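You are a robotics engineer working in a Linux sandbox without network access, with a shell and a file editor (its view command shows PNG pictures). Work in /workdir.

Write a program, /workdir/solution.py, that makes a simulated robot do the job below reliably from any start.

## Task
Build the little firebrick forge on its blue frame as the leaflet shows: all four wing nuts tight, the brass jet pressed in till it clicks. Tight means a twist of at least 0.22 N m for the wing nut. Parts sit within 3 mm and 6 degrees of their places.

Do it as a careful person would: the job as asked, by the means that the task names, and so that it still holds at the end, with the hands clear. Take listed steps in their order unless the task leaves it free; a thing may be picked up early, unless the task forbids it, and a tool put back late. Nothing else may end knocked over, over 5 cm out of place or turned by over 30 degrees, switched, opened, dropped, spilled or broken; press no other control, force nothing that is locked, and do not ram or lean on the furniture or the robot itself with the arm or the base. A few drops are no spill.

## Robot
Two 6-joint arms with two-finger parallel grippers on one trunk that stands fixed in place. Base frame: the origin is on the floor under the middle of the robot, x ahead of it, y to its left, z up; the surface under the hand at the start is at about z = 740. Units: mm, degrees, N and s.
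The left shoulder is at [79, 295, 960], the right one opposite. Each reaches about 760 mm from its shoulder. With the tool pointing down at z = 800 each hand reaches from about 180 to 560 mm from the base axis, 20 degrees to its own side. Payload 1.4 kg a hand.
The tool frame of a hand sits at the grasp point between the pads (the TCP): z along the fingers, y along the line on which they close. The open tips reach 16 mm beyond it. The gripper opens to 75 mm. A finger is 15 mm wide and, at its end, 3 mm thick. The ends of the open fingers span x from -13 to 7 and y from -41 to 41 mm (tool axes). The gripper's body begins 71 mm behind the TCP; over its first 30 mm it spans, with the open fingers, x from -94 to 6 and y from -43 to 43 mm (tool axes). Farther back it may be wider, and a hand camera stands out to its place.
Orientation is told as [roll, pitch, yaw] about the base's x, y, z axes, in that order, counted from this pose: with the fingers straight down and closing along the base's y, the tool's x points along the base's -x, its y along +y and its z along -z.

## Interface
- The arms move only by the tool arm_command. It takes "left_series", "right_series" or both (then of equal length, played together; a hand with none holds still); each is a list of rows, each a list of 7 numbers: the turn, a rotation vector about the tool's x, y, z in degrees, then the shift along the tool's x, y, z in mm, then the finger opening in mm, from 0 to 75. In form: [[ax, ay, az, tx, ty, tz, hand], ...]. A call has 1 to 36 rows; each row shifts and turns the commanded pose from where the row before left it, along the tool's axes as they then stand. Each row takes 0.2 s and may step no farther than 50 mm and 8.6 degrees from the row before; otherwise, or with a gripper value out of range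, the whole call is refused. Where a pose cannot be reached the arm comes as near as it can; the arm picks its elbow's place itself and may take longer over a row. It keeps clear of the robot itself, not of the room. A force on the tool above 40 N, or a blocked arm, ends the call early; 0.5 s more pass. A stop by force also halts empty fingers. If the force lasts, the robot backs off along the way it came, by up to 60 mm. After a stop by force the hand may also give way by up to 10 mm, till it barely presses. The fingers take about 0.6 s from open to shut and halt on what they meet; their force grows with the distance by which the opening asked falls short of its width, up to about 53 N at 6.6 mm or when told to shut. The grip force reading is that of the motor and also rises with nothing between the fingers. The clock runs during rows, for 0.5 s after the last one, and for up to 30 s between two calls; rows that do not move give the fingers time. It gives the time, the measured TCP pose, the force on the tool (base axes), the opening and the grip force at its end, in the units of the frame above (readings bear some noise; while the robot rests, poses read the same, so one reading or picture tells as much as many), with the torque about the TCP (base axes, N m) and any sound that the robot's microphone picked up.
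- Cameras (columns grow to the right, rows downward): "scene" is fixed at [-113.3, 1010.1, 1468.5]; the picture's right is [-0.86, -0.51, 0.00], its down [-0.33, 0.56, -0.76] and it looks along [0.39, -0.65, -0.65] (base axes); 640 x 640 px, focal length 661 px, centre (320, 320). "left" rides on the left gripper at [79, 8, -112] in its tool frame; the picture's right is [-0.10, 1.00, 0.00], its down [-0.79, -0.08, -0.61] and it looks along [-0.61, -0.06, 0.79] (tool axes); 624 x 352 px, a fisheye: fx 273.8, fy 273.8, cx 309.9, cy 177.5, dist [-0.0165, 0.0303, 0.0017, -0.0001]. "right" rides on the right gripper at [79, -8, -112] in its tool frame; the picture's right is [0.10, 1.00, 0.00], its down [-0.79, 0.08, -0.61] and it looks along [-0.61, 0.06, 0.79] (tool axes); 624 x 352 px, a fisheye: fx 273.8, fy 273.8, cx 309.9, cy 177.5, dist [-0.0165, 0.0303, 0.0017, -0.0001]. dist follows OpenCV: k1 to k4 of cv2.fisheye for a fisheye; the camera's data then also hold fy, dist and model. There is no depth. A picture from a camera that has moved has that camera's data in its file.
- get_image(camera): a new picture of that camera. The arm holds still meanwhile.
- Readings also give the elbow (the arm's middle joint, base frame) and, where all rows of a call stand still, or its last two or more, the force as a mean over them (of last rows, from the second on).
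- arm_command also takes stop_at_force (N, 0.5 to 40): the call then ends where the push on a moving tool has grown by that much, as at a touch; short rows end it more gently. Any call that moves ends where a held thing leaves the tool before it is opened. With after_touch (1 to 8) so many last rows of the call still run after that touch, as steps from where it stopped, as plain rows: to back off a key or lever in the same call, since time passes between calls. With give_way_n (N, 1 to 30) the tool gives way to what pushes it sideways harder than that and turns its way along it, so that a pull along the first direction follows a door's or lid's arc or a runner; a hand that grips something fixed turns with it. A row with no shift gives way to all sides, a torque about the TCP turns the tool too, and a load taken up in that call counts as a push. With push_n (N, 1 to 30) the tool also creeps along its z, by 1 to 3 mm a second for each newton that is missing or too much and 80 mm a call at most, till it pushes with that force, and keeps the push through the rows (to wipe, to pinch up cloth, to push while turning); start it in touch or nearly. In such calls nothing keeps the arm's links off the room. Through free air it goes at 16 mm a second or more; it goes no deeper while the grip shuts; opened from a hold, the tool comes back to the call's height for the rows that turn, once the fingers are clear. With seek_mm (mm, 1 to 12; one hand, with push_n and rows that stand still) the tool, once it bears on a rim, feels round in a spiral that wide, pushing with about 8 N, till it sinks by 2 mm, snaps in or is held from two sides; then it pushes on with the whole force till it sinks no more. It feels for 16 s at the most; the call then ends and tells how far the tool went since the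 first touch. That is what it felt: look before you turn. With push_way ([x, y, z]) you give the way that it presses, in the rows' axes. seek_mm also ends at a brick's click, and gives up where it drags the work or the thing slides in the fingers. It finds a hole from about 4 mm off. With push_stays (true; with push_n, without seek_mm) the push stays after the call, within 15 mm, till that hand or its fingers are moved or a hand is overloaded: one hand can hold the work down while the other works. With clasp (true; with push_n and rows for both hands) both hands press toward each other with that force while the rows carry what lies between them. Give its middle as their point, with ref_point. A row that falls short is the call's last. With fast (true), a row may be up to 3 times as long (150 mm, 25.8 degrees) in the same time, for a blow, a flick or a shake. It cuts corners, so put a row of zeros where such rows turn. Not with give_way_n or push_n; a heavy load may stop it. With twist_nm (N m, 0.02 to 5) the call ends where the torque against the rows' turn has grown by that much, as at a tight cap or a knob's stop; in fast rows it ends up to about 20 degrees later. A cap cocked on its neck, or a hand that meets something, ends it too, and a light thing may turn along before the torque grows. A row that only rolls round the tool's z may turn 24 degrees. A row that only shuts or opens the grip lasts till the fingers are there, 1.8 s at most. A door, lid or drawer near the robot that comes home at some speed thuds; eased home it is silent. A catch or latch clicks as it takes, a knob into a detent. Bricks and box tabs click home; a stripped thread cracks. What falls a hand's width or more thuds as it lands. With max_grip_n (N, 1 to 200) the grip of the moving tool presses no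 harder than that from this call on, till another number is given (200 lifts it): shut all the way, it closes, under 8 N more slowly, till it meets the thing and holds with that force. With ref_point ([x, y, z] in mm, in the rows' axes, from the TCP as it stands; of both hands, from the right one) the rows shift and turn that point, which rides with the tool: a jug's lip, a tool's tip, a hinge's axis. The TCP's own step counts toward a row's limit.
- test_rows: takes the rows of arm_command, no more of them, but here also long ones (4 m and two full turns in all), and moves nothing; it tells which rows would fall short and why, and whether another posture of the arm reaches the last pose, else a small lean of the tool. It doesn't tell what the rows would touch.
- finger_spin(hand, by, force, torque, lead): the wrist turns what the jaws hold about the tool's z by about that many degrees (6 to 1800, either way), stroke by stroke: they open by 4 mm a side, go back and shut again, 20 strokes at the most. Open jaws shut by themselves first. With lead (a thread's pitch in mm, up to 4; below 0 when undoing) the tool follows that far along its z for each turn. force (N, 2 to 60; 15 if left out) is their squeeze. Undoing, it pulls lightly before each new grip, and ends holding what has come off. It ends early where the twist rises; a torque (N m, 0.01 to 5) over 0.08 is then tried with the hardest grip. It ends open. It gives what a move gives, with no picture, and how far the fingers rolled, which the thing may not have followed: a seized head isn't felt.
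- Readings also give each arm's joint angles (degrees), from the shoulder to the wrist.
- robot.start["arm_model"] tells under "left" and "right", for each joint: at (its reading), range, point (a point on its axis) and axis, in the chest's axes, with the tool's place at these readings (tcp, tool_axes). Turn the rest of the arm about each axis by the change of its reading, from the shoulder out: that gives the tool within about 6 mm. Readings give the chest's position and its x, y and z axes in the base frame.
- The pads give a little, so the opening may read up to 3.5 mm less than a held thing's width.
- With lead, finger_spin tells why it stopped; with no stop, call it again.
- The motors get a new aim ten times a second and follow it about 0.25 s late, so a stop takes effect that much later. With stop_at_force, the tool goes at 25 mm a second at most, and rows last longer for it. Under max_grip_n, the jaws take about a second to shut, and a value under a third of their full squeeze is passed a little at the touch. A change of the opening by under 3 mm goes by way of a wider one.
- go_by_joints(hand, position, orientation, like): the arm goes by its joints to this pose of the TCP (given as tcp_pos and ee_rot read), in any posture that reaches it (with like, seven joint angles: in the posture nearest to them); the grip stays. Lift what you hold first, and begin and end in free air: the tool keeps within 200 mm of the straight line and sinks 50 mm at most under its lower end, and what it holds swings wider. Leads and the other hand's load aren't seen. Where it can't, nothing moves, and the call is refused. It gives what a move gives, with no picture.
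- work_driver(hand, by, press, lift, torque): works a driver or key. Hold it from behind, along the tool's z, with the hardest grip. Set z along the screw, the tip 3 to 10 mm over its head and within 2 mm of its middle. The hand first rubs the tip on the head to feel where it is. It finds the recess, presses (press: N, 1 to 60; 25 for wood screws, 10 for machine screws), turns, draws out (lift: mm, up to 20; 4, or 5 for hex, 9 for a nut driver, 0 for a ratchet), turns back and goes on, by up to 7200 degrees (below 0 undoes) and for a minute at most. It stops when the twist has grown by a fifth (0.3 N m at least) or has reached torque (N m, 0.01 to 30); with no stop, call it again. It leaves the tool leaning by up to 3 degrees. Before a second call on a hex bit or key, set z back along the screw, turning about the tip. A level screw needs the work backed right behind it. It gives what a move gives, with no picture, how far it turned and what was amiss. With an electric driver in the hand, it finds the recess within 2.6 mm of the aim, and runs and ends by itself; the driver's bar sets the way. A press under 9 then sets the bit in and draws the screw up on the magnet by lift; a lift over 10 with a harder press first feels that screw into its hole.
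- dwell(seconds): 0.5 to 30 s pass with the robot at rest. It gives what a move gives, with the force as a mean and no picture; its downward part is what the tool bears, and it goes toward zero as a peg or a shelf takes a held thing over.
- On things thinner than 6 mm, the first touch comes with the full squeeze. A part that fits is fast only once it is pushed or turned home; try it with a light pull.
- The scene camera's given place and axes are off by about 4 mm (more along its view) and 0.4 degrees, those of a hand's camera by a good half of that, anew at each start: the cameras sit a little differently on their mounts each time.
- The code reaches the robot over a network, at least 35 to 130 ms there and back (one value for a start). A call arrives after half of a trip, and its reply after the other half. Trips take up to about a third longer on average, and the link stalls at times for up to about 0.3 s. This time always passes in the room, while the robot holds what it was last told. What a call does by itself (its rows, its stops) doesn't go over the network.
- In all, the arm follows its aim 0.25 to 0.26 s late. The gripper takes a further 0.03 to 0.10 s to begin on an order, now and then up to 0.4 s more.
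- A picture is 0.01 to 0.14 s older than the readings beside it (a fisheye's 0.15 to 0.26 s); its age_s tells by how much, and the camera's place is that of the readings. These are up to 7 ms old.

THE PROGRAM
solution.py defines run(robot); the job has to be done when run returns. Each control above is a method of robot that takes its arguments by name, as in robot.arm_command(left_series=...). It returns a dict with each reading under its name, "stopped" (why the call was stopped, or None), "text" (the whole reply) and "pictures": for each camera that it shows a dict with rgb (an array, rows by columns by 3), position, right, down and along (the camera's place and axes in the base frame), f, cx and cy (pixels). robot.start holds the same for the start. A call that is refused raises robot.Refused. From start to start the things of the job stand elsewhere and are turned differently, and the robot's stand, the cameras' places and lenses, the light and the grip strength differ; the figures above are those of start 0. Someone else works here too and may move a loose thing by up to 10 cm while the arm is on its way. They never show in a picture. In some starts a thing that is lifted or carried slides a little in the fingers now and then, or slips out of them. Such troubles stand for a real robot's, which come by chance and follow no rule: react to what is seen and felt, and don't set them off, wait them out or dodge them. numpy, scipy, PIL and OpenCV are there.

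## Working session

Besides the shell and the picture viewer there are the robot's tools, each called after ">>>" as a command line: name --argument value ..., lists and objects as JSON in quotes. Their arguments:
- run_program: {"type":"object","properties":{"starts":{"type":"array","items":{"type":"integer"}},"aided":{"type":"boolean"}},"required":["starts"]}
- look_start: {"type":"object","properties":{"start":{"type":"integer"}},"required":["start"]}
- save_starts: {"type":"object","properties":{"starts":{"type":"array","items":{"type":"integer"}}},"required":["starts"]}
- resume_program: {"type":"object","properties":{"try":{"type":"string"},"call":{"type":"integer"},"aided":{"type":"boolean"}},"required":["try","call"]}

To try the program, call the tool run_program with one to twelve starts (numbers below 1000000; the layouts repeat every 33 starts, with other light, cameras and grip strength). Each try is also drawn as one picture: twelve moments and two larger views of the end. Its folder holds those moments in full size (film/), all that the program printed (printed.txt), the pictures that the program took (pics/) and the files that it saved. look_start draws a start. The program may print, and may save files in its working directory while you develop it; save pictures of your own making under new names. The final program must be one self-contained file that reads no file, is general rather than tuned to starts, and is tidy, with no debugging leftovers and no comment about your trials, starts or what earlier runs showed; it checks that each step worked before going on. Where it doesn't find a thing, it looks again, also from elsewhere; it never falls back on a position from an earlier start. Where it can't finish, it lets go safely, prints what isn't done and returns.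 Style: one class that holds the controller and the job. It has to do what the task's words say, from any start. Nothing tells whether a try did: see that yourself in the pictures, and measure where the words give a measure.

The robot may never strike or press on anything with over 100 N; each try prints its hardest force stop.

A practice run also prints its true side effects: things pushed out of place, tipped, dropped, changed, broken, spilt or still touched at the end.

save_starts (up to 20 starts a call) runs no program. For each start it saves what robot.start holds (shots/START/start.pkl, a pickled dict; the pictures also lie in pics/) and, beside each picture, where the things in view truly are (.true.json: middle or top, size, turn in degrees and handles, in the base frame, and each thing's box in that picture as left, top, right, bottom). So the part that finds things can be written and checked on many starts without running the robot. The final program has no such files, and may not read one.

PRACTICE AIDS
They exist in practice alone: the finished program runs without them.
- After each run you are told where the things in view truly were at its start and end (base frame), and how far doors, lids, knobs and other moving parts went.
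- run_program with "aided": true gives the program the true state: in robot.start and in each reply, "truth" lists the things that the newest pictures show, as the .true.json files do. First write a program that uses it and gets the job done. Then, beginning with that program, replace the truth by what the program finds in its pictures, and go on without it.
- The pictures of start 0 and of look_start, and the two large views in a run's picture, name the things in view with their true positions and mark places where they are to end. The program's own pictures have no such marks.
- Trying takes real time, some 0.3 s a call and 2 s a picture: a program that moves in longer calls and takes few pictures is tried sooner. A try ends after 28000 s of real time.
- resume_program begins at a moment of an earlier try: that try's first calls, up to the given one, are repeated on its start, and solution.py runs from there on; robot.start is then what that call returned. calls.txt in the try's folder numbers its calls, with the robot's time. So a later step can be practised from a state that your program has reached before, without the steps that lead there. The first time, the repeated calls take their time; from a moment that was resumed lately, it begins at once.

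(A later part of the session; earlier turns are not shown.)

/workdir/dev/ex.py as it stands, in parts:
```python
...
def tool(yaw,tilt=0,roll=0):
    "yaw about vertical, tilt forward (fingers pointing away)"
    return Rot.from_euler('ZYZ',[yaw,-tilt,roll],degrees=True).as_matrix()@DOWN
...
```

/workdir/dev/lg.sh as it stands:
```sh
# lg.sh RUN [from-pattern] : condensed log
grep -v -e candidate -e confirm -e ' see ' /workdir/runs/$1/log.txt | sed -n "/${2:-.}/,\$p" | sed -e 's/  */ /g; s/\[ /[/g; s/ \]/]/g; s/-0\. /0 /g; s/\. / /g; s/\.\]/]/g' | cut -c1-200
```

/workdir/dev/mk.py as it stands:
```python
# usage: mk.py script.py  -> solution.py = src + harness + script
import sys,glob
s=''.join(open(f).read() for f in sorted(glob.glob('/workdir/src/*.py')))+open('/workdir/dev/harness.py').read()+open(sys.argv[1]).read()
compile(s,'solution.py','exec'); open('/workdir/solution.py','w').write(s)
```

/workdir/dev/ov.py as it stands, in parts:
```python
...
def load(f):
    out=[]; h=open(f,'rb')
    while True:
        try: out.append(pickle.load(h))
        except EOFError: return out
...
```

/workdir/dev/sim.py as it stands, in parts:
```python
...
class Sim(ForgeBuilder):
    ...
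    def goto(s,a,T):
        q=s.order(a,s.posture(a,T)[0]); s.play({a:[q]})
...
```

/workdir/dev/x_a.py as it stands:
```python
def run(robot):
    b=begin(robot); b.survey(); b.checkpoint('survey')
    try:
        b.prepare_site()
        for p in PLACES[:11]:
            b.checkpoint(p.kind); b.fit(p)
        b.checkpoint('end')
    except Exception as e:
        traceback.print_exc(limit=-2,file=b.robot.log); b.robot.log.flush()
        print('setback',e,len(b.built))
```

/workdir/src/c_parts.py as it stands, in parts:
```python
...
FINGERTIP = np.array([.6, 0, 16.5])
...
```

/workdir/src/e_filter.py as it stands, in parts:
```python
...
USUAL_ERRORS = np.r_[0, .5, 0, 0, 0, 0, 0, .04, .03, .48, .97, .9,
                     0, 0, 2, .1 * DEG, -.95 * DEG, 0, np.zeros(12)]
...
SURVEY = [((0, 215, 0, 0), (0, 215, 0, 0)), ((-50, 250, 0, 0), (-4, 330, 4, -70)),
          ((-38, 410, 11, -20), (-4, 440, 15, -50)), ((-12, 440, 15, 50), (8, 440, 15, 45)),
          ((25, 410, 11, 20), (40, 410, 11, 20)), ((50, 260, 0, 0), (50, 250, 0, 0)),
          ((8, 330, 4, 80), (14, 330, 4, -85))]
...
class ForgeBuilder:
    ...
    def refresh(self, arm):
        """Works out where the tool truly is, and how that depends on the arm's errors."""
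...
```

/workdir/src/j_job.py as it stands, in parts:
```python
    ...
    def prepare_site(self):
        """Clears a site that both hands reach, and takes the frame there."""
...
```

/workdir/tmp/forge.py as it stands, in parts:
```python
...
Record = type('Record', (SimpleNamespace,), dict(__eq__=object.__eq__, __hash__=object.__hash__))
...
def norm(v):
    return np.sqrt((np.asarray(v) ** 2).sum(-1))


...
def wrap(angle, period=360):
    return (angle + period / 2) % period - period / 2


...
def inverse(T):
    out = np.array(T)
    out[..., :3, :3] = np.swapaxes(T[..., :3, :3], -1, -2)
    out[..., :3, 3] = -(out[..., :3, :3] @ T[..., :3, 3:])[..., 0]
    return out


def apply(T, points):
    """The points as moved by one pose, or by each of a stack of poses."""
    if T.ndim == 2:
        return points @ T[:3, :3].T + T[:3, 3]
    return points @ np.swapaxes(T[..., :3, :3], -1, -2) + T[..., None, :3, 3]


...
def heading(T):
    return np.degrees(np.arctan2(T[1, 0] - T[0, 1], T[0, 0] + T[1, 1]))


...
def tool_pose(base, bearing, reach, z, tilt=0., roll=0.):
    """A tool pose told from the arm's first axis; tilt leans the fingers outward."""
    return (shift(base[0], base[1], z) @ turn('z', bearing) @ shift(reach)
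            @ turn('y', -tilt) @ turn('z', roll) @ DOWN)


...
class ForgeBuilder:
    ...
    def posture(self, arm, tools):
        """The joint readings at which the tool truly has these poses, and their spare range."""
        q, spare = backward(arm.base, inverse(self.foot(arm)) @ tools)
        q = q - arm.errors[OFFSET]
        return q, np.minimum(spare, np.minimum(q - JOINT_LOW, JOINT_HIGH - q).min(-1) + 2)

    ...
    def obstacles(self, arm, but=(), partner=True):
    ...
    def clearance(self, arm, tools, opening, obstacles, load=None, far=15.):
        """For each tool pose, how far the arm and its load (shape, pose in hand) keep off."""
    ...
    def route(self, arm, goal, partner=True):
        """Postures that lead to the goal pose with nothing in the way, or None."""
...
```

```bash
cd /workdir && cat > tmp/t30.py <<'E'
import sys; sys.path.insert(0,'/workdir/dev')
from sim import *
for n in range(33):
    b=Sim(n); things=b.things; b.things=[]; b.table=Record(front=300., right=-450., back=850., left=550.)
    for a in b.arms: a.errors=USUAL_ERRORS.copy(); b.refresh(a)
    t0=time.time(); out=[]
    for pair in SURVEY:
        goals={arm: tool_pose(arm.base, bearing, reach, 990, tilt, roll) for arm, (bearing, reach, tilt, roll) in zip(b.arms, pair)}
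        ways={a:b.route(a,g,False) for a,g in goals.items()}
        out.append([None if w is None else len(w) for w in ways.values()])
        for a,g in goals.items(): b.goto(a,g)
    print(n,out,'%.1f'%(time.time()-t0))
E
python tmp/t30.py | head -40; V=1 python dev/sim.py '[27]'
```

```text
0 [[2, 2], [2, 2], [2, 2], [2, 2], [2, 2], [2, 2], [2, 2]] 0.2
1 [[2, 2], [2, 2], [2, 2], [2, 2], [2, 2], [2, 2], [2, 2]] 0.2
2 [[2, 2], [2, 2], [2, 2], [2, 2], [2, 2], [2, 2], [2, 2]] 0.1
3 [[2, 2], [2, 2], [2, 2], [2, 2], [2, 2], [2, 2], [2, 2]] 0.1
4 [[2, 2], [2, 2], [2, 2], [2, 2], [2, 2], [2, 2], [2, 2]] 0.2
5 [[2, 2], [2, 2], [2, 2], [2, 2], [2, 2], [2, 2], [2, 2]] 0.1
6 [[2, 2], [2, 2], [2, 2], [2, 2], [2, 2], [2, 2], [2, 2]] 0.1
7 [[2, 2], [2, 2], [2, 2], [2, 2], [2, 2], [2, 2], [2, 2]] 0.1
8 [[2, 2], [2, 2], [2, 2], [2, 2], [2, 2], [2, 2], [2, 2]] 0.1
9 [[2, 2], [2, 2], [2, 2], [2, 2], [2, 2], [2, 2], [2, 2]] 0.2
10 [[2, 2], [2, 2], [2, 2], [2, 2], [2, 2], [2, 2], [2, 2]] 0.2
11 [[2, 2], [2, 2], [2, 2], [2, 2], [2, 2], [2, 2], [2, 2]] 0.2
12 [[2, 2], [2, 2], [2, 2], [2, 2], [2, 2], [2, 2], [2, 2]] 0.1
13 [[2, 2], [2, 2], [2, 2], [2, 2], [2, 2], [2, 2], [2, 2]] 0.1
14 [[2, 2], [2, 2], [2, 2], [2, 2], [2, 2], [2, 2], [2, 2]] 0.1
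15 [[2, 2], [2, 2], [2, 2], [2, 2], [2, 2], [2, 2], [2, 2]] 0.2
16 [[2, 2], [2, 2], [2, 2], [2, 2], [2, 2], [2, 2], [2, 2]] 0.2
17 [[2, 2], [2, 2], [2, 2], [2, 2], [2, 2], [2, 2], [2, 2]] 0.1
18 [[2, 2], [2, 2], [2, 2], [2, 2], [2, 2], [2, 2], [2, 2]] 0.1
19 [[2, 2], [2, 2], [2, 2], [2, 2], [2, 2], [2, 2], [2, 2]] 0.1
20 [[2, 2], [2, 2], [2, 2], [2, 2], [2, 2], [2, 2], [2, 2]] 0.1
21 [[2, 2], [2, 2], [2, 2], [2, 2], [2, 2], [2, 2], [2, 2]] 0.1
22 [[2, 2], [2, 2], [2, 2], [2, 2], [2, 2], [2, 2], [2, 2]] 0.1
23 [[2, 2], [2, 2], [2, 2], [2, 2], [2, 2], [2, 2], [2, 2]] 0.1
24 [[2, 2], [2, 2], [2, 2], [2, 2], [2, 2], [2, 2], [2, 2]] 0.1
25 [[2, 2], [2, 2], [2, 2], [2, 2], [2, 2], [2, 2], [2, 2]] 0.1
26 [[2, 2], [2, 2], [2, 2], [2, 2], [2, 2], [2, 2], [2, 2]] 0.1
27 [[2, 2], [2, 2], [2, 2], [2, 2], [2, 2], [2, 2], [2, 2]] 0.1
28 [[2, 2], [2, 2], [2, 2], [2, 2], [2, 2], [2, 2], [2, 2]] 0.1
29 [[2, 2], [2, 2], [2, 2], [2, 2], [2, 2], [2, 2], [2, 2]] 0.1
30 [[2, 2], [2, 2], [2, 2], [2, 2], [2, 2], [2, 2], [2, 2]] 0.2
31 [[2, 2], [2, 2], [2, 2], [2, 2], [2, 2], [2, 2], [2, 2]] 0.2
32 [[2, 2], [2, 2], [2, 2], [2, 2], [2, 2], [2, 2], [2, 2]] 0.2
27 [476. 149.] -91 0 no free way @['prepare_site', 'park', 'pick', 'reach', 'travel'] PICK long right [467.73 -50.12 792.33] tilt 10 [ 0.    0.   35.97] [ 3 parks ['long'] 1s
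SITE [440.  20.] -90.0 ['long']
PARK long [ 382.08 -345.  ] 25.1
PICK long right [467.73 -50.12 792.33] tilt 10 [ 0.    0.   35.97] [ 31.42  53.22  69.09  46.3   -3.3  -29.13]
```

```bash
cd /workdir && cat > tmp/t31.py <<'E'
import sys; sys.path.insert(0,'/workdir/dev')
from sim import *
b=Sim(27)
print(b.table)
r=b.route
def route(arm,goal,partner=True):
    w=r(arm,goal,partner)
    if w is None:
        print(arm.hand,arm.tool[:3,3],goal[:3,3], b.posture(arm,np.array([arm.tool,goal])))
        obs=b.obstacles(arm)
        for k,o in enumerate(obs):
            c=b.clearance(arm,np.array([arm.tool,goal]),arm.opening,[o],None,20.)
            if c.min()<15: print(k,o[1][:3,3],c)
    return w
b.route=route
try: b.prepare_site()
except Setback as e: print(e)
E
python tmp/t31.py
```

```text
Record(front=np.float64(177.0787921122443), back=np.float64(887.0787921122443), right=-495, left=815)
right [ 270.8  -446.39  975.32] [467.73 -50.12 826.33] (array([[-29.34,   5.01, 101.06,  74.13,  -0.67,  29.26],
       [ 31.41,  50.66,  65.83,  52.13,  -3.3 , -29.13]]), array([ 5.96, 20.05]))
2 [   0. -487.    0.] [-11.56  20.  ]
18 [470. -50. 740.] [20.   14.27]
no free way
```

```bash
cd /workdir && python dev/mk.py dev/x_a.py
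```

```text
(no output)
```

>>> run_program --starts '[9,4,2]'

```text
start 9: the program ran to its end; ended at 455 s after 314 calls; force stops 0; side effects: none; picture: runs/023_start9/film.png
truly, at the start (base frame, mm): forge frame middle [451.0, 1.0, 822.0], turned -79.0 degrees; flat firebrick middle [291.0, 186.0, 756.0], turned -3.0 degrees; flat firebrick middle [490.0, 171.0, 756.0], turned -2.0 degrees; flat firebrick middle [301.0, 264.0, 756.0], turned 2.0 degrees; flat firebrick middle [504.0, 285.0, 756.0], turned 0.0 degrees; flat firebrick middle [300.0, 412.0, 756.0], turned 169.0 degrees; bored firebrick middle [476.0, 367.0, 756.0], turned 9.0 degrees; long firebrick middle [470.0, -145.0, 768.0], turned -91.0 degrees; clamp bar middle [233.0, -34.0, 745.0], turned -88.0 degrees; long firebrick middle [504.0, -231.0, 768.0], turned -87.0 degrees; clamp bar middle [298.0, 41.0, 745.0], turned -86.0 degrees; short firebrick middle [653.0, -301.0, 768.0], turned -179.0 degrees; burner nozzle middle [264.0, -398.0, 763.0], turned -7.0 degrees; burner pipe middle [324.0, -298.0, 796.0], turned -111.0 degrees; air bell middle [468.0, -413.0, 765.0], turned 94.0 degrees; wing nut middle [308.0, -142.0, 749.0], turned 107.0 degrees
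truly, at the end (base frame, mm): forge frame middle [415.0, 1.0, 822.0], turned -89.0 degrees; flat firebrick middle [359.0, 2.0, 865.0], turned -91.0 degrees; flat firebrick middle [359.0, 2.0, 776.0], turned -90.0 degrees; flat firebrick middle [414.0, 2.0, 776.0], turned -90.0 degrees; flat firebrick middle [469.0, 3.0, 776.0], turned -90.0 degrees; flat firebrick middle [472.0, -1.0, 865.0], turned 91.0 degrees; bored firebrick middle [414.0, 1.0, 865.0], turned -91.0 degrees; long firebrick middle [414.0, -55.0, 820.0], turned -90.0 degrees; clamp bar middle [233.0, -34.0, 745.0], turned -88.0 degrees; long firebrick middle [414.0, 57.0, 820.0], turned -89.0 degrees; clamp bar middle [354.0, 501.0, 745.0], turned 0.0 degrees; burner nozzle middle [264.0, -398.0, 763.0], turned -7.0 degrees; burner pipe middle [324.0, -298.0, 796.0], turned -111.0 degrees; air bell middle [468.0, -413.0, 765.0], turned 94.0 degrees; wing nut middle [308.0, -142.0, 749.0], turned 107.0 degrees; wing nut middle [489.0, -337.0, 749.0], turned 137.0 degrees
setback no way to bring a bar to its place 9

start 4: the program ran to its end; ended at 365 s after 241 calls; force stops 0; side effects: bf back is still touched; picture: runs/023_start4/film.png
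truly, at the start (base frame, mm): forge frame middle [494.0, -2.0, 822.0], turned -1.0 degrees; flat firebrick middle [327.0, 167.0, 756.0], turned 3.0 degrees; flat firebrick middle [507.0, 149.0, 756.0], turned 0.0 degrees; flat firebrick middle [363.0, 288.0, 756.0], turned 23.0 degrees; flat firebrick middle [581.0, 283.0, 756.0], turned -6.0 degrees; flat firebrick middle [399.0, 487.0, 756.0], turned -16.0 degrees; bored firebrick middle [554.0, 451.0, 756.0], turned -67.0 degrees; long firebrick middle [514.0, -163.0, 768.0], turned -103.0 degrees; clamp bar middle [273.0, 20.0, 745.0], turned -85.0 degrees; long firebrick middle [449.0, -304.0, 768.0], turned 180.0 degrees; clamp bar middle [333.0, 14.0, 745.0], turned 93.0 degrees; short firebrick middle [610.0, -454.0, 768.0], turned 101.0 degrees; burner nozzle middle [667.0, -98.0, 763.0], turned -112.0 degrees; burner pipe middle [375.0, -182.0, 796.0], turned -73.0 degrees; air bell middle [664.0, -217.0, 765.0], turned 135.0 degrees; wing nut middle [608.0, -302.0, 749.0], turned -160.0 degrees
truly, at the end (base frame, mm): forge frame middle [388.0, -5.0, 822.0], turned -2.0 degrees; flat firebrick middle [327.0, 167.0, 756.0], turned 3.0 degrees; flat firebrick middle [391.0, 50.0, 776.0], turned -2.0 degrees; flat firebrick middle [388.0, -60.0, 776.0], turned -2.0 degrees; flat firebrick middle [388.0, -5.0, 776.0], turned -2.0 degrees; flat firebrick middle [399.0, 487.0, 756.0], turned -16.0 degrees; bored firebrick middle [554.0, 451.0, 756.0], turned -67.0 degrees; long firebrick middle [443.0, -7.0, 820.0], turned -2.0 degrees; clamp bar middle [301.0, 548.0, 745.0], turned 60.0 degrees; long firebrick middle [332.0, -4.0, 820.0], turned -2.0 degrees; clamp bar middle [375.0, 376.0, 745.0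], turned -180.0 degrees; short firebrick middle [618.0, -453.0, 773.0], turned 101.0 degrees; burner nozzle middle [667.0, -98.0, 763.0], turned -112.0 degrees; burner pipe middle [375.0, -182.0, 796.0], turned -73.0 degrees; air bell middle [664.0, -217.0, 765.0], turned 135.0 degrees; wing nut middle [608.0, -302.0, 749.0], turned -160.0 degrees
setback the place is out of reach 5

start 2: the program ran to its end; ended at 688 s after 544 calls; force stops 0; side effects: bf bar is still touched; picture: runs/023_start2/film.png
truly, at the start (base frame, mm): forge frame middle [476.0, 150.0, 822.0], turned -94.0 degrees; flat firebrick middle [274.0, 367.0, 756.0], turned -4.0 degrees; flat firebrick middle [456.0, 337.0, 756.0], turned 23.0 degrees; flat firebrick middle [275.0, 471.0, 756.0], turned -8.0 degrees; flat firebrick middle [479.0, 455.0, 756.0], turned 1.0 degrees; flat firebrick middle [284.0, 622.0, 756.0], turned -101.0 degrees; bored firebrick middle [501.0, 633.0, 756.0], turned 22.0 degrees; long firebrick middle [445.0, -24.0, 768.0], turned -97.0 degrees; clamp bar middle [230.0, 148.0, 745.0], turned 77.0 degrees; long firebrick middle [599.0, -112.0, 768.0], turned -105.0 degrees; clamp bar middle [320.0, 187.0, 745.0], turned -101.0 degrees; short firebrick middle [340.0, -253.0, 768.0], turned 40.0 degrees; burner nozzle middle [280.0, -62.0, 763.0], turned 123.0 degrees; burner pipe middle [425.0, -168.0, 796.0], turned -87.0 degrees; air bell middle [434.0, -258.0, 765.0], turned 85.0 degrees; wing nut middle [353.0, -104.0, 749.0], turned -94.0 degrees
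truly, at the end (base frame, mm): forge frame middle [419.0, 33.0, 822.0], turned -88.0 degrees; flat firebrick middle [367.0, 34.0, 865.0], turned -87.0 degrees; flat firebrick middle [474.0, 34.0, 776.0], turned -88.0 degrees; flat firebrick middle [364.0, 32.0, 776.0], turned -88.0 degrees; flat firebrick middle [477.0, 36.0, 865.0], turned -87.0 degrees; flat firebrick middle [419.0, 34.0, 776.0], turned 92.0 degrees; bored firebrick middle [422.0, 31.0, 865.0], turned -87.0 degrees; long firebrick middle [413.0, 89.0, 820.0], turned -88.0 degrees; clamp bar middle [230.0, 148.0, 745.0], turned 77.0 degrees; long firebrick middle [423.0, -23.0, 820.0], turned -88.0 degrees; clamp bar middle [320.0, 187.0, 745.0], turned -101.0 degrees; burner nozzle middle [280.0, -62.0, 763.0], turned 123.0 degrees; burner pipe middle [425.0, -168.0, 796.0], turned -87.0 degrees; air bell middle [434.0, -258.0, 765.0], turned 85.0 degrees; wing nut middle [353.0, -104.0, 749.0], turned -94.0 degrees; wing nut middle [238.0, -226.0, 749.0], turned -123.0 degrees
setback the bar is not in the hand 9
```

```bash
cd /workdir && sh dev/lg.sh 023_start9 SITE | grep -v -e settle -e inhand | head -150
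```

```text
[21 22] SITE [420 -0] -90.00 []
[21 22] PARK long [380 -495] 25.08
[21 22] PICK long right [467.2 -145.8 792.3] tilt 10 [0 0 36] [21.6 45 85.9 38 -5.6 -21.5]
[27 53] grip 37.60
[29 55] BRING [380 -495 740] 12.60 [-31.4 32.1 108.9 27 -1.8 2.1]
[38 68] PARK bar [355 505] 11.29
[38 68] PICK bar left [298.6 44 759.4] tilt 8 [0 0 3] [-51.8 34.8 112.6 22.8 -3.3 -34]
[45 80] grip 24.70
[47 82] BRING [355 505 740] 3.56 [33.1 34.2 114.3 20.9 -2.1 -33]
[56 97] CHECKPOINT frame
[61 109] carry [-0.3 0.5 -2] [0.2 -0.3 -1.6] [35.7, 35.7]
[62 110] grip [7.4, 7.4]
[63 112] carry [-2.8 1.5 -0.6] [-1 -0.1 -2.2] [7.4, 7.4]
[64 114] carry [-1.5 3.5 0.1] [0.2 2.2 -0.6] [7.4, 7.4]
[65 116] carry [-4.6 5.1 0.1] [-0.7 1.9 -0.2] [7.4, 7.4]
[66 117] carry [-6 4.5 -3.4] [-1.9 1.9 -3.4] [7.4, 7.4]
[68 121] carry [1 1.2 1.4] [-1.8 0.8 -1.9] [36.5, 36.5]
[70 121] frame off [-2 -2.7 0] [0 0 0.5]
[70 121] CHECKPOINT flat
[70 121] FETCH flat 16.09 [7, 7]
[70 121] PICK flat left [482.9 288.3 779] tilt 1 [-24 0 22.6] [-2.8 50.2 79.5 46.2 1.9 2.5]
[75 131] grip 54.50
[77 133] BRING [472 2.6 760] 5.33 [-39.6 65.6 44.4 66.2 0.9 -50]
[79 140] CHECKPOINT held flat
[83 145] peck [0 0] -> [2.4 -0.6 6.5] [-0.3 -1.3 0.2] [-0.1 1.3 0.2 -0.1 0.2 -0.2]
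[85 147] peck [-1.6 0.6] -> [-1 -1.5 1.3] [-0.6 -0.7 -0.2] [0 0.6 0.2 -0.1 0.1 0.1]
[89 151] DONE flat [-1.5 -2.1 -0.1] [0 0 -0.1]
[89 151] CHECKPOINT flat
[89 151] FETCH flat 18.69 [38, 38]
[89 151] PICK flat left [287.5 265.9 773.3] tilt 10 [-12 0 17] [-10.2 10.9 146.5 9.8 3.8 12.4]
[95 161] grip 54.50
[97 163] BRING [405.2 2.2 760.1] 6.35 [-43.1 46.1 82.2 41.4 -5.5 -45.7]
[99 169] CHECKPOINT held flat
[103 175] peck [0 0] -> [-0.8 -1.9 6.8] [-0.4 0.3 0] [0 1.4 0.7 -1 -0.1 -0.1]
[105 177] peck [0.3 1.3] -> [-1 -1.5 1.1] [-0.5 0.5 0.1] [0 0.9 0.4 -0.4 -0.1 -0.2]
[109 182] DONE flat [-0.9 -13.6 -0.1] [0 -0.1 0]
[109 182] CHECKPOINT flat
[109 182] FETCH flat 18.67 [31, 35]
[109 182] PICK flat left [477.5 174.9 773.3] tilt 10 [-12 0 17] [-18.1 45.8 88.2 33 4.2 15.5]
[114 193] grip 54.50
[116 195] BRING [337.9 1.8 760.1] 6.96 [-49.7 36.7 98.2 34.2 -4.9 -39.5]
[118 203] CHECKPOINT held flat
[122 208] peck [0 0] -> [-0.8 -2.8 0.8] [-0.2 0.4 0] [0.2 0.9 0.4 -0.2 -0.3 -0.3]
[124 211] peck [0.3 1.9] -> [-0.7 -0.2 0.7] [-0.2 0.3 -0.2] [0.2 0.9 0.3 -0.1 -0.2 0]
[134 222] pushed 0.00 4.64 [-0.4 -66.4 20.1] -1.13 [-10.5 0.3 -0.2]
[136 223] pushed 2.44 4.64 [-0.7 -59.3 20.1] -1.31 [-3.3 1.1 0.5]
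[138 224] pushed 3.35 4.64 [-0.7 -56.4 20.1] -1.34 [-0.3 1.5 0.9]
[140 225] pushed 3.63 4.64 [-0.7 -56.4 20.2] -1.32 [-0.3 1.4 0.9]
[142 226] pushed 3.91 4.64 [-0.8 -55.5 20.2] -1.24 [0.7 1.5 1.1]
[145 230] row [-0.7 -55.5 20.2] [-0.5 0.9 20.1] [-0.5 56.3 20.2]
[145 230] DONE flat [-0.7 -0.2 0.2] [0.1 -0.3 -1.2]
[145 230] CHECKPOINT long
[145 230] FETCH long 22.93 [15, 15]
[145 230] PICK long right [374.8 -492.5 800.5] tilt 19 [0 0 44.8] [-31.3 23.9 119.8 15.1 -2.2 1.9]
[151 242] grip 37.60
[153 244] BRING [417.5 -54 791.9] 12.31 [37.4 31.8 93.5 37.2 -11.9 -34.8]
[155 251] CHECKPOINT held long
[160 256] peck [0 0] -> [-0.8 0.5 0.8] [0.1 -0.3 0.3] [-0.1 1.7 0.5 -0.3 0.2 -0.1]
[164 261] DONE long [0.9 1.1 0.1] [-0.1 0 0.4]
[164 261] CHECKPOINT long
[164 261] FETCH long 22.79 [19, 19]
[164 261] PICK long right [501.7 -232.2 800.7] tilt 19 [0 0 44.8] [10.3 38.1 96.4 24.5 -4.3 -6.1]
[171 271] grip 37.60
[173 273] BRING [416.5 57.8 792] 12.25 [48.3 49.8 62.4 52.7 -14.9 -45.6]
[175 279] CHECKPOINT held long
[188 292] peck [0 0] -> [1.5 -0.3 0] [-0.3 -0.7 0] [0 1 0.9 -0.6 0.7 0]
[190 295] peck [-0.9 0.2] -> [0.6 -0.5 0] [-0.2 -0.6 0] [0.1 1.3 0.4 -0.2 0.7 -0.1]
[194 299] DONE long [0.5 -0.2 -0] [-0.1 -0.1 -0]
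[194 299] CHECKPOINT short
[194 299] FETCH short 23.88 [20, 17]
[194 299] PICK short right [650.1 -302.6 793.4] tilt 28 [0 0 38.6] [0.8 64.4 51.6 33.9 -2 0.7]
[201 308] grip 37.40
[203 310] BRING [480.4 2.7 791.9] 11.97 [33.2 48.9 67.2 46.1 21.3 55.4]
[205 315] CHECKPOINT held short
[207 318] peck [0 0] -> [0.7 -1.6 57.4] [0.1 0 -0.2] [-0.2 1.3 0.2 -0.2 0.1 0.1]
[209 320] peck [-0.6 1.2] -> [-0.1 0.2 57.6] [0.3 0 -0] [-0.1 1.4 -0.2 0.1 0 0.1]
[211 323] peck [-0.4 0.6] -> [-0.6 -0.5 57.6] [0.4 0 0.2] [-0.2 1.4 -0.1 0.1 -0.1 -0.1]
[213 326] peck [0.2 1.4] -> [-0.7 -2.2 46.2] [-0.2 0.1 0.2] [-0.1 0.8 -1.3 1.2 -0.1 0]
[215 329] sunk [-0.9 -1.6 0.2] [-0.4 0 -0.1] [0 1.9 1.2 -0.5 -0.8 0]
[217 333] peck [-0.1 2.5] -> [-0.5 -1.2 49.4] [-0.5 -0.6 -0] [-0.2 0.7 -0.5 0.4 -0.2 0.2]
[219 336] sunk [-1.2 -0.9 0.2] [0.2 -0.1 0.1] [-0.3 2 1.2 -0.4 0 0.3]
[223 340] DONE short [-0.1 -1.6 0.3] [0 0 0.3]
[223 340] CHECKPOINT bored
[223 340] FETCH bored 24.94 [59, 59]
[223 340] PICK bored left [476.7 370.6 773.4] tilt 10 [0 0 17] [8.6 42.8 94.1 30 2.1 0.5]
[230 352] grip 54.50
[232 354] BRING [417.2 2 848.9] 12.40 [-43.1 44.7 63.3 61.8 -5.7 -46]
[234 360] CHECKPOINT held bored
[236 363] peck [0 0] -> [0.5 2.9 1.6] [0.5 -0.3 0.2] [-0.1 0.8 1.3 -0.5 -0.3 0]
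[238 365] peck [-0.3 -1.7] -> [-0.2 -1.2 1.4] [0.1 -0.2 -0] [0 1 1 -0.6 -0.1 0]
[242 370] DONE bored [-0.3 -1.2 0.5] [0 -0.1 0]
[242 370] CHECKPOINT flat
[242 370] FETCH flat 14.29 [56, 55]
[242 370] PICK flat left [322.9 411.3 772.9] tilt 37 [-32 0 19.4] [32 10.4 155.5 -17.7 -22 -36.6]
[243 375] excess [0.2 0.9 0.8 -1.4 -0.4 0.2]
[251 382] grip 54.50
[253 384] BRING [481.6 2.6 848.8] 4.53 [-33.3 44.6 67.6 42 -28 -49.8]
[255 388] CHECKPOINT held flat
[264 398] peck [0 0] -> [0.3 -1.4 0.9] [0 0 -0] [0 1.3 0.8 -0.6 0.2 0.1]
[269 404] excess [0.3 1.3 -1.4 0.8 -0.8 -0.2]
[273 407] pushed 0.00 3.97 [1.6 60.8 109.4] -179.58 [5.1 1.3 1.6]
[275 408] pushed 1.45 3.97 [1.9 60.1 109.5] -179.33 [4.3 1 2.2]
[277 409] pushed 2.71 3.97 [3.7 56.1 109.5] -179.12 [0.1 -2 2.8]
[280 413] row [3.2 55.9 109.6] [0.2 -6.2 110.2]
[280 413] DONE flat [3.2 0.6 0.6] [0.2 -0.5 1.5]
[280 413] CHECKPOINT flat
[280 413] FETCH flat 18.80 [108, 92]
[280 413] PICK flat left [289.8 188.1 773.4] tilt 10 [0 0 17] [-27.6 15.3 139.7 12.6 5.5 24]
[288 425] grip 54.50
[290 427] BRING [345.2 1.2 848.9] 6.52 [-49.7 31.8 84.6 52.4 -5.1 -39.5]
[292 433] CHECKPOINT held flat
[296 438] peck [0 0] -> [0.9 -0.7 1.2] [0.5 0.3 -0.2] [0.3 1.1 1.2 -0.9 -0.7 -0.1]
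[305 448] pushed 0.00 4.28 [0.5 -63.3 109.2] -1.60 [-7.1 -1 0.6]
[307 449] pushed 1.92 4.28 [-0.3 -58.8 109.3] -1.89 [-2.4 0.5 1.4]
[309 450] pushed 2.78 4.28 [-0.5 -58.1 109.3] -2.02 [-1.6 0.7 1.4]
[311 451] pushed 3.47 4.28 [-1.4 -55.3 109.3] -2.06 [1.3 1.9 1.8]
[314 455] row [-1.5 -55.5 109.4] [-0.6 0.2 110.4] [2.6 58.4 109.7]
[314 455] DONE flat [-1.5 -0.2 0.4] [0.2 -0.3 -2.1]
[314 455] CHECKPOINT bar
[314 455] FETCH bar -inf [0, 0]
Traceback (most recent call last):
 File "solution.py", line 1856, in fit
 arm = self.fetch(place.kind, self.target(place), way)
 File "solution.py", line 1716, in fetch
 raise Setback(f'no way to bring a {kind} to its place')
<run_path>.Setback: no way to bring a bar to its place
```

View /workdir/runs/023_start9/film.png

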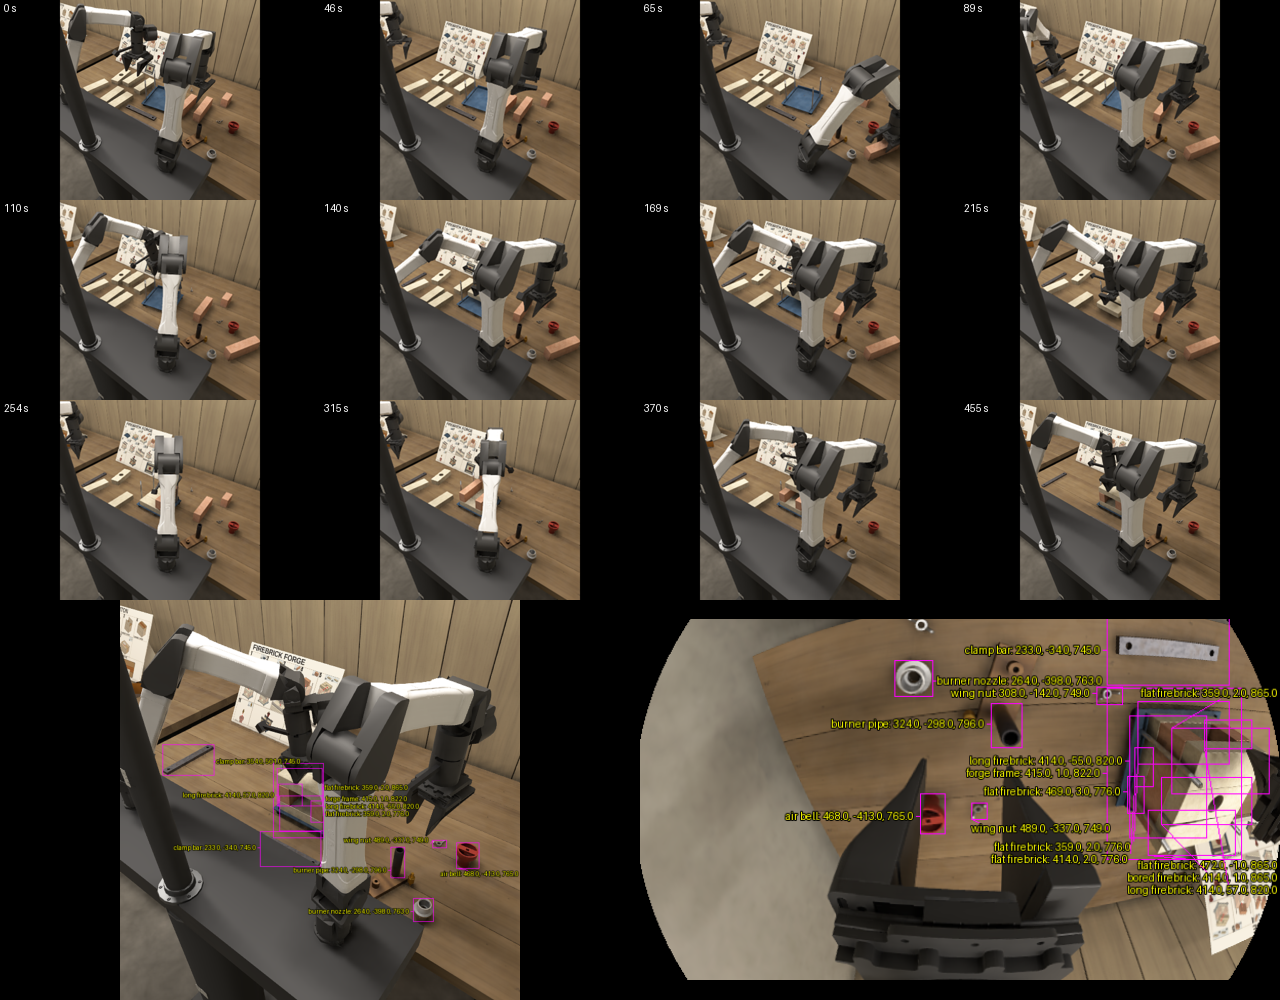

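```bash
cd /workdir && sh dev/lg.sh 023_start4 'CHECKPOINT short' | head -30; sh dev/lg.sh 023_start2 'CHECKPOINT flat' | grep -v -e settle -e inhand -e FETCH -e grip -e BRING | cut -c1-110 | head -150
```

```text
[228 347] CHECKPOINT short
[228 347] FETCH short 13.30 [34, 24]
[228 347] PICK short right [613.4 -461.7 791.7] tilt 46 [-12 0 40] [-8 74 37.4 52.7 -41.6 -65.5]
[231 356] settle 1 [0.2 -0.9 0.8] -0.34
[240 363] settle 6 [-7.1 0.2 -13.5] -0.02
[241 364] grip 37.10
Traceback (most recent call last):
 File "solution.py", line 1357, in glide
 return self.play({arm: self.straight_rows(arm, goal, pace)})
 ~~~~~~~~~~~~~~~~~~^^^^^^^^^^^^^^^^^
 File "solution.py", line 1352, in straight_rows
 raise Setback('the place is out of reach')
<run_path>.Setback: the place is out of reach
[125 196] CHECKPOINT flat
[125 196] PICK flat left [430.8 328.9 779.1] tilt 1 [-24 0 22.6] [5.7 45 91.5 44.5 1.2 17.9]
[127 202] excess [0.5 0.9 1.4 -1.4 0 0.2]
[141 220] excess [0.3 0.8 1.1 -1.7 0.3 -0.2]
[142 220] CHECKPOINT held flat
[157 234] peck [0 0] -> [2.7 -3.7 7.6] [-0.9 -0.2 -0.4] [0.2 0.6 2.1 -2 0.2 0.2]
[159 237] peck [-1.8 2.4] -> [2.4 -1 8.1] [-0.7 -0.2 -0] [0.2 0.3 2.6 -2.2 0.3 -0]
[161 240] peck [-3.1 2.5] -> [1.3 -0.4 8.4] [-0.7 -0.4 -0.2] [0.2 0.6 2.1 -1.9 0.5 0.2]
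[163 243] peck [-3.6 3.3] -> [0.1 -0.4 5.8] [-0.7 0 0.1] [0.3 0.4 1.9 -1.7 0.4 0.1]
[165 245] peck [-4.4 3.3] -> [-0.8 -2 3.6] [-0.9 -0.4 -0.1] [0.3 0.2 1.7 -1.7 0.4 0.1]
[167 247] sunk [0.8 -0.3 1.7] [-0.4 0 0.2] [-0.1 1.1 1.8 -1.5 0.5 0.3]
[171 251] DONE flat [0.9 -4 -0] [0 0 -0.4]
[171 251] CHECKPOINT flat
[171 251] PICK flat left [276.1 615.1 773.3] tilt 10 [-12 0 17] [55.2 39.3 101.7 31.5 5.9 23.8]
[172 259] excess [0.8 -0.6 1.2 -1.5 0.2 -0]
[186 278] excess [0.1 1.2 1.3 -1.4 0.4 -0.1]
[187 278] CHECKPOINT held flat
[205 294] peck [0 0] -> [3 -1.7 9.7] [-0.4 -0.2 -0.4] [0.2 1.5 1.3 -1.4 0.4 0.1]
[207 297] peck [-2 1.2] -> [-0.5 -2.8 5.6] [-0.7 -0.2 -0.2] [0.3 1.2 0.8 -1 0.4 0.1]
[209 300] peck [-1.6 2.4] -> [-0.2 -1.6 4.9] [-0.8 0.1 -0] [0.3 1 1 -1.2 0.4 -0]
[211 301] sunk [0.1 -0.6 1.6] [-0.3 0.4 -0.1] [0 1.4 1.3 -1.1 0.7 0]
[215 306] DONE flat [-1.2 -17.4 0] [0 -0.1 -0.2]
[215 306] CHECKPOINT flat
[215 306] PICK flat left [257.2 476.4 773.3] tilt 10 [12 0 17] [38 20.5 134.1 20.4 -5.5 -44.7]
[216 312] excess [0.8 -0.3 0.8 -1.6 0.1 -0.2]
[236 334] excess [0.5 0.7 1.5 -1.4 0 -0.2]
[237 334] CHECKPOINT held flat
[243 341] peck [0 0] -> [2.8 -1.8 9] [-0.1 -0.3 -0.5] [0.2 1.7 1 -1.1 0.4 0]
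[245 343] peck [-1.9 1.3] -> [-0.1 -2.1 5.7] [-0.2 -0.1 -0.2] [0.3 1.3 0.8 -0.8 0.3 -0]
[247 346] peck [-1.7 2] -> [-0.2 -1.8 4.9] [-0.7 0.2 0] [0.4 1.1 1 -1.1 0.3 -0.1]
[249 348] sunk [0.2 -0.8 1.4] [-0.4 0 -0] [0.2 1.4 1.3 -1.2 0.5 -0.1]
[254 354] excess [0.2 1.2 1.2 -1.4 0 0.1]
[259 359] pushed 0.00 4.41 [-1.3 -71.7 20.1] 179.55 [-14.6 -3 5.4]
[261 360] pushed 3.77 4.41 [-1.4 -58.3 20.1] 179.84 [-1.3 -1.6 6.5]
[263 361] pushed 4.49 4.41 [-1.6 -56.3 20.1] 179.76 [0.6 -1.3 6.8]
[265 362] pushed 4.76 4.41 [-1.9 -55.5 20] 179.78 [1.5 -1 6.8]
[268 366] row [-0.4 -55 20] [0.2 1.2 20] [1.7 57.4 20.1]
[268 366] DONE flat [-0.4 0.3 0] [0.3 -0.1 -0.3]
[268 366] CHECKPOINT long
[268 366] PICK long right [421.7 -369.6 800.8] tilt 19 [0 0 44.8] [-10.2 26.8 115.6 18.6 1.4 9.4]
[269 372] excess [0.9 -0.9 1.6 -1.1 0.5 0.2]
[280 386] CHECKPOINT held long
[286 392] peck [0 0] -> [1.3 0.1 -0.3] [0.3 -0.4 -0.1] [-0.1 1.3 0.7 -0.2 0.6 0]
[288 394] peck [-0.8 -0] -> [1 -0.5 -0.4] [-0.1 -0.3 -0.1] [0.1 1.2 0.9 -0.4 0.3 0]
[292 400] DONE long [0.7 -0.4 0.1] [0 -0.1 -0.2]
[292 400] CHECKPOINT long
[292 400] PICK long left [447 530 800.4] tilt 19 [0 0 44.8] [30.3 43.7 87.6 34.3 -8 -28.6]
[294 406] excess [0.3 0.8 0.2 -1.4 -0.1 -0.7]
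[313 427] excess [0 0.1 2.1 -2 0.6 0.2]
[314 427] CHECKPOINT held long
[336 448] peck [0 0] -> [-1.4 -0.9 0.8] [0 0.2 0] [0.2 1.2 1.5 -1.6 0 -0.1]
[338 450] peck [0.8 0.5] -> [-1.2 -1.6 1.3] [-0.1 0.4 -0] [0.1 1.2 1.6 -1.6 0.2 -0.2]
[340 453] peck [1.5 1.5] -> [-0.7 -2 1.4] [-0.3 0.3 -0.2] [0.2 1.2 1.6 -1.5 0.3 -0.2]
[342 455] peck [1.9 2.7] -> [-1.3 -1.2 1.6] [0 0.5 -0.3] [0.3 1.3 1.6 -1.6 0.3 -0.1]
[346 459] DONE long [-5.4 1 0.2] [0 -0.1 -0.1]
[346 459] CHECKPOINT short
[346 459] PICK short right [336.8 -252 793] tilt 37 [12 0 39.4] [2.4 7.2 152.8 -11 20.2 31.1]
[347 463] excess [0.9 -1.3 1.9 -1.2 0 -0.4]
[359 479] CHECKPOINT held short
[361 482] peck [0 0] -> [1.5 -0.1 56.8] [0.2 -0.1 -0.5] [0.1 1.1 0.4 -0.3 -0.1 0.2]
[363 485] peck [-1.1 0.3] -> [0.4 0.6 56.9] [0.1 -0.2 -0.1] [0.1 0.9 0.6 -0.3 -0.2 0.1]
[365 487] peck [-1.2 -0.6] -> [-0.1 -0.6 56.6] [0 0.1 0] [0.1 0.9 0.6 -0.3 -0.2 0.1]
[367 490] peck [-0.9 0.4] -> [-0.1 0 56.8] [0.1 -0.1 0.3] [0.1 0.7 1 -0.7 -0.3 -0.1]
[369 492] peck [-1.6 0.1] -> [0.2 -0.4 48.6] [-0.2 -0.5 0.2] [0.1 0.1 0.5 -0.3 -0.3 -0.2]
[371 495] sunk [-1.6 0.1 -0.1] [0 0.4 -0.1] [0 1.9 1.3 -0.2 -0.9 -0.1]
[375 500] DONE short [-0.8 -0.2 0.1] [0 0.1 0.5]
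[375 500] CHECKPOINT bored
[375 500] PICK bored left [482.6 630.3 773.8] tilt 19 [-12 0 17.8] [37.4 66.3 51.1 46.2 -3.3 -14.1]
[377 508] excess [0.7 0.3 1.1 -1.9 0.1 -0.6]
[393 526] excess [0.1 0.5 2.3 -2.1 0.3 -0.2]
[394 526] CHECKPOINT held bored
[396 529] peck [0 0] -> [1.3 -1.8 1.4] [-0.5 -0.1 -0.1] [0.2 0.9 1.6 -1.5 0.5 -0.1]
[398 532] peck [-0.8 1.1] -> [1.3 -1.5 1.3] [-0.6 0 -0.2] [0.2 0.8 1.7 -1.6 0.6 -0.1]
[400 534] peck [-1.6 2] -> [1.6 -1.1 1.1] [-0.5 -0.1 -0.4] [0.4 0.8 1.6 -1.5 0.6 0.1]
[402 537] peck [-2.6 2.6] -> [1.1 -0.5 1.3] [-0.5 -0.1 -0.1] [0.3 0.8 1.7 -1.5 0.6 -0.1]
[406 540] DONE bored [0.1 -3.1 0.5] [0 -0.1 -0]
[406 540] CHECKPOINT flat
[406 540] PICK flat left [457.3 458.1 773.4] tilt 28 [-12 0 18.6] [22.7 37.5 108.8 9.7 -9 -19.3]
[407 545] excess [0.7 -0.3 0.9 -1.3 0.5 -0]
[425 563] excess [0.1 -0.2 2.7 -2.3 0.3 -0.5]
[426 563] CHECKPOINT held flat
[442 578] peck [0 0] -> [2 1.2 0.4] [0.2 -0.3 0.1] [0 0.7 1.2 -0.5 0.8 -0.1]
[444 581] peck [-1.2 -0.7] -> [2.1 -0.8 0.5] [-0.1 -0.4 0.1] [0.2 0.7 1.2 -0.5 0.7 -0.4]
[446 584] peck [-2.5 -0.2] -> [1.6 -2 0.6] [-0.3 -0.4 -0.1] [0.3 0.7 1.3 -0.7 0.7 -0.4]
[448 586] peck [-3.4 1] -> [1.7 -0.7 0.5] [0 -0.3 -0.3] [0.4 0.7 1.1 -0.5 0.7 -0.3]
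[450 588] peck [-4.4 1.4] -> [0.1 -0.7 0.5] [0 -0.4 -0.1] [0.3 0.8 1.1 -0.7 0.6 -0.2]
[462 600] pushed 0.00 3.51 [0.8 57.6 109.3] 1.55 [5 0.8 -6.9]
[464 600] pushed 0.72 3.51 [0.9 57 109.4] 1.92 [4.1 0.7 -6.7]
[466 601] pushed 1.25 3.51 [1.5 55.6 109.5] 2.42 [2.4 -0.2 -6.3]
[469 604] row [1.7 55.2 109.5] [1.3 -6.3 110.1]
[469 604] DONE flat [1.7 -0.1 0.5] [0.2 -0.3 2.6]
[469 604] CHECKPOINT flat
[469 604] PICK flat left [284.4 369.2 773.2] tilt 10 [16 0 17] [14.7 16.4 140.7 15.6 -2 -17.4]
[482 624] CHECKPOINT held flat
[493 634] peck [0 0] -> [-0.4 -14.6 1.3] [-3.1 0.5 1.1] [0.3 0.9 1.5 -3.4 1.5 -1.6]
[495 637] peck [0.2 6] -> [0.6 -14.5 1.5] [-3.7 0.8 1.1] [0.6 1 1.4 -3.9 1.8 -2.6]
[497 640] peck [-0.1 6] -> [0.7 -15 1.2] [-3.8 0.5 0.9] [0.7 1 1.3 -3.7 1.8 -3.1]
[499 643] peck [-0.5 6] -> [0.6 -15.4 1] [-3.6 0.5 0.5] [0.7 0.9 1.3 -3.7 2 -3.2]
[501 646] peck [-0.9 6] -> [0.3 -7 0.8] [-2.1 0.4 -1.7] [0.5 0.7 1.5 -3 1 -1.1]
[503 649] peck [-1 6] -> [1.2 -5.4 0.1] [-1.8 0.1 -1] [0.6 0.8 1.5 -2.6 0.9 -0.7]
[505 652] peck [-1.7 6] -> [2.2 -5.2 0] [-2.3 0.1 -0.3] [0.5 0.7 1.7 -2.5 1 -0.8]
[507 654] peck [-3.1 6] -> [2.3 -4.8 -0.2] [-1.8 0.1 -0.4] [0.6 0.6 1.7 -2.3 1 -0.6]
[509 657] peck [-4.4 6] -> [2.1 -4.2 -0.6] [-1.3 0.2 -0.3] [0.8 0.7 1.5 -1.9 0.9 -0.6]
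[511 660] peck [-5.7 6] -> [1.2 -3.2 -0.4] [-1 0.3 -0.2] [0.8 0.5 1.8 -1.9 0.7 -0.6]
[516 666] excess [-0.1 -2.1 0.9 -0.6 0.5 -0.1]
[521 670] pushed 0.00 3.97 [-1.4 -66.1 109.1] -0.50 [-12.3 -1.2 -7.4]
[523 671] pushed 2.78 3.97 [-2.6 -60.5 109] 1.45 [-6.4 -0.1 -6.1]
[525 672] pushed 4.13 3.97 [-2.8 -56.9 109] 0.83 [-2.7 1 -5.4]
[527 673] pushed 4.60 3.97 [-2.8 -56.5 108.9] 0.80 [-2.3 1.1 -5.5]
[529 674] pushed 4.96 3.97 [-2.7 -55.9 108.9] 0.52 [-1.7 1.3 -5.3]
[532 677] row [-2.6 -55.3 109] [1.8 -0.5 110.2] [0 55.6 109.3]
[532 677] DONE flat [-2.6 0 0] [0.2 -0.1 0.5]
[532 677] CHECKPOINT bar
[532 677] PICK bar left [227 156 759.9] tilt 24 [0 0 4.5] [-34 13.8 150.1 9 -22.6 -66.3]
Traceback (most recent call last):
 File "solution.py", line 1555, in pick
 raise Setback(f'the {thing.kind} is not in the hand')
<run_path>.Setback: the bar is not in the hand
```

```bash
cd /workdir && cat > dev/trk.py <<'E'
# trk.py RUN from to kinds... : poses in the frame's axes
import sys; sys.path.insert(0,'/workdir/dev')
from ov import *
np.set_printoptions(precision=1)
for s in load(f'/workdir/runs/{sys.argv[1]}/seen.pkl'):
    if int(sys.argv[2])<=s[0]<=int(sys.argv[3]):
        F=[T for k,T in s[5] if k=='frame'][0]; B=inverse(F); o=[]
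        for k,T in s[5]:
            P=B@T
            if k in sys.argv[5:] and norm(P[:2,3])<140 and P[2,3]>float(sys.argv[4]): o.append('%s %s %.1f'%(k,P[:3,3],wrap(heading(P),180)))
        print(s[0],s[1][0],'tip',apply(B@s[3],FINGERTIP),'%.0f'%s[4],*o)
E
python dev/trk.py 023_start9 236 314 100 flat bored | sed 's/  */ /g'
```

```text
236 l tip [ -0.1 2.7 128.5] 54 bored [ 0.5 2.9 110.6] 0.2
238 l tip [ -0.6 -1.2 128.2] 54 bored [ -0.2 -1.2 110.4] -0.0
242 l tip [ -0.3 -0.5 159.8] 58 bored [ -0.5 -1.2 110.6] 0.0
244 l tip [-409.8 -78.1 52.9] 69 bored [ -0.5 -1.1 109.7] -0.0
253 l tip [-407.5 -82.4 50.5] 54 bored [ -0.6 -1.1 109.8] -0.0
255 l tip [ 28. 94.9 148.2] 54 flat [ -4. 94.8 128.9] 0.8 bored [ -0.3 -1.1 110. ] -0.0
264 l tip [ 31.8 63. 129.8] 54 flat [ 0.3 63. 109.9] -0.0 bored [ -0.3 -1.1 110.1] -0.1
268 l tip [ 32.6 63.5 158.7] 58 flat [ 2.2 63.1 109.8] 0.0 bored [ 0.6 -6.1 110.2] -1.3
270 l tip [ 1. 101.5 162.6] 0 flat [ 1.1 62.9 109.4] 0.1 bored [ 0.3 -6. 110.2] -1.3
273 l tip [ -1.2 94. 130.9] 0 flat [ 1.6 60.8 109.4] 0.4 bored [ 0.3 -6.4 110.2] -1.2
275 l tip [ -0.9 93.2 131.5] 0 flat [ 1.9 60.1 109.5] 0.7 bored [ 0.2 -6.2 110.2] -1.2
277 l tip [ 2.2 89. 132.2] 0 flat [ 3.7 56.1 109.5] 0.9 bored [ 0.3 -6.2 110.2] -1.2
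280 l tip [ 1.9 95.6 158.6] 0 flat [ 3.2 55.9 109.6] 1.5 bored [ 0.2 -6.2 110.2] -1.2
282 l tip [-185.3 -122.2 52.3] 69 flat [ 3.2 55.9 109.5] 1.5 bored [ 0.2 -6.1 110.2] -1.2
290 l tip [-188.9 -124. 49.3] 54 flat [ 3.2 55.9 109.5] 1.5 bored [ 0.2 -6.1 110.3] -1.2
292 l tip [ -2.8 -105.8 143.1] 54 flat [ 2.8 56.2 109.6] 1.4 flat [ -1.7 -105.6 125.4] 0.2 bored [ 0. -6. 110.3] -1.3
296 l tip [ -0.3 -72.6 127.9] 54 flat [ 2.7 56.3 109.6] 1.4 flat [ 0.9 -72.4 110.2] -0.2 bored [ -0. -5.9 110.3] -1.3
300 l tip [ -0.2 -73.4 159.6] 58 flat [ 2.7 56.3 109.6] 1.3 flat [ 1.1 -72.6 109. ] -0.2 bored [ -0.1 -5.8 110.3] -1.3
302 l tip [ -0.4 -111.6 151.9] 0 flat [ 2.7 56.4 109.6] 1.3 flat [ 0.8 -72.5 109.2] -0.1 bored [ -0.1 -5.7 110.3] -1.3
305 l tip [ 0.8 -95.9 127.6] 0 flat [ 2.7 56.6 109.6] 1.3 flat [ 0.5 -63.3 109.2] -1.6 bored [ -0.2 -5.3 110.4] -1.3
307 l tip [ -0.7 -91. 128.3] 0 flat [ 2.6 57. 109.7] 1.2 flat [ -0.3 -58.8 109.3] -1.9 bored [ -0. -3.4 110.4] -1.8
309 l tip [ -0.9 -90.2 128.3] 0 flat [ 2.8 57.2 109.7] 1.0 flat [ -0.5 -58.1 109.3] -2.0 bored [ -0.1 -2.7 110.4] -1.9
311 l tip [ -2.1 -87.2 128.7] 0 flat [ 2.8 58.6 109.7] -0.2 flat [ -1.4 -55.3 109.3] -2.1 bored [ -0.5 0.3 110.4] -1.8
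314 l tip [ -0.9 -95.6 155.4] 0 flat [ 2.6 58.4 109.7] -0.2 flat [ -1.5 -55.5 109.4] -2.1 bored [ -0.6 0.2 110.4] -1.8
```

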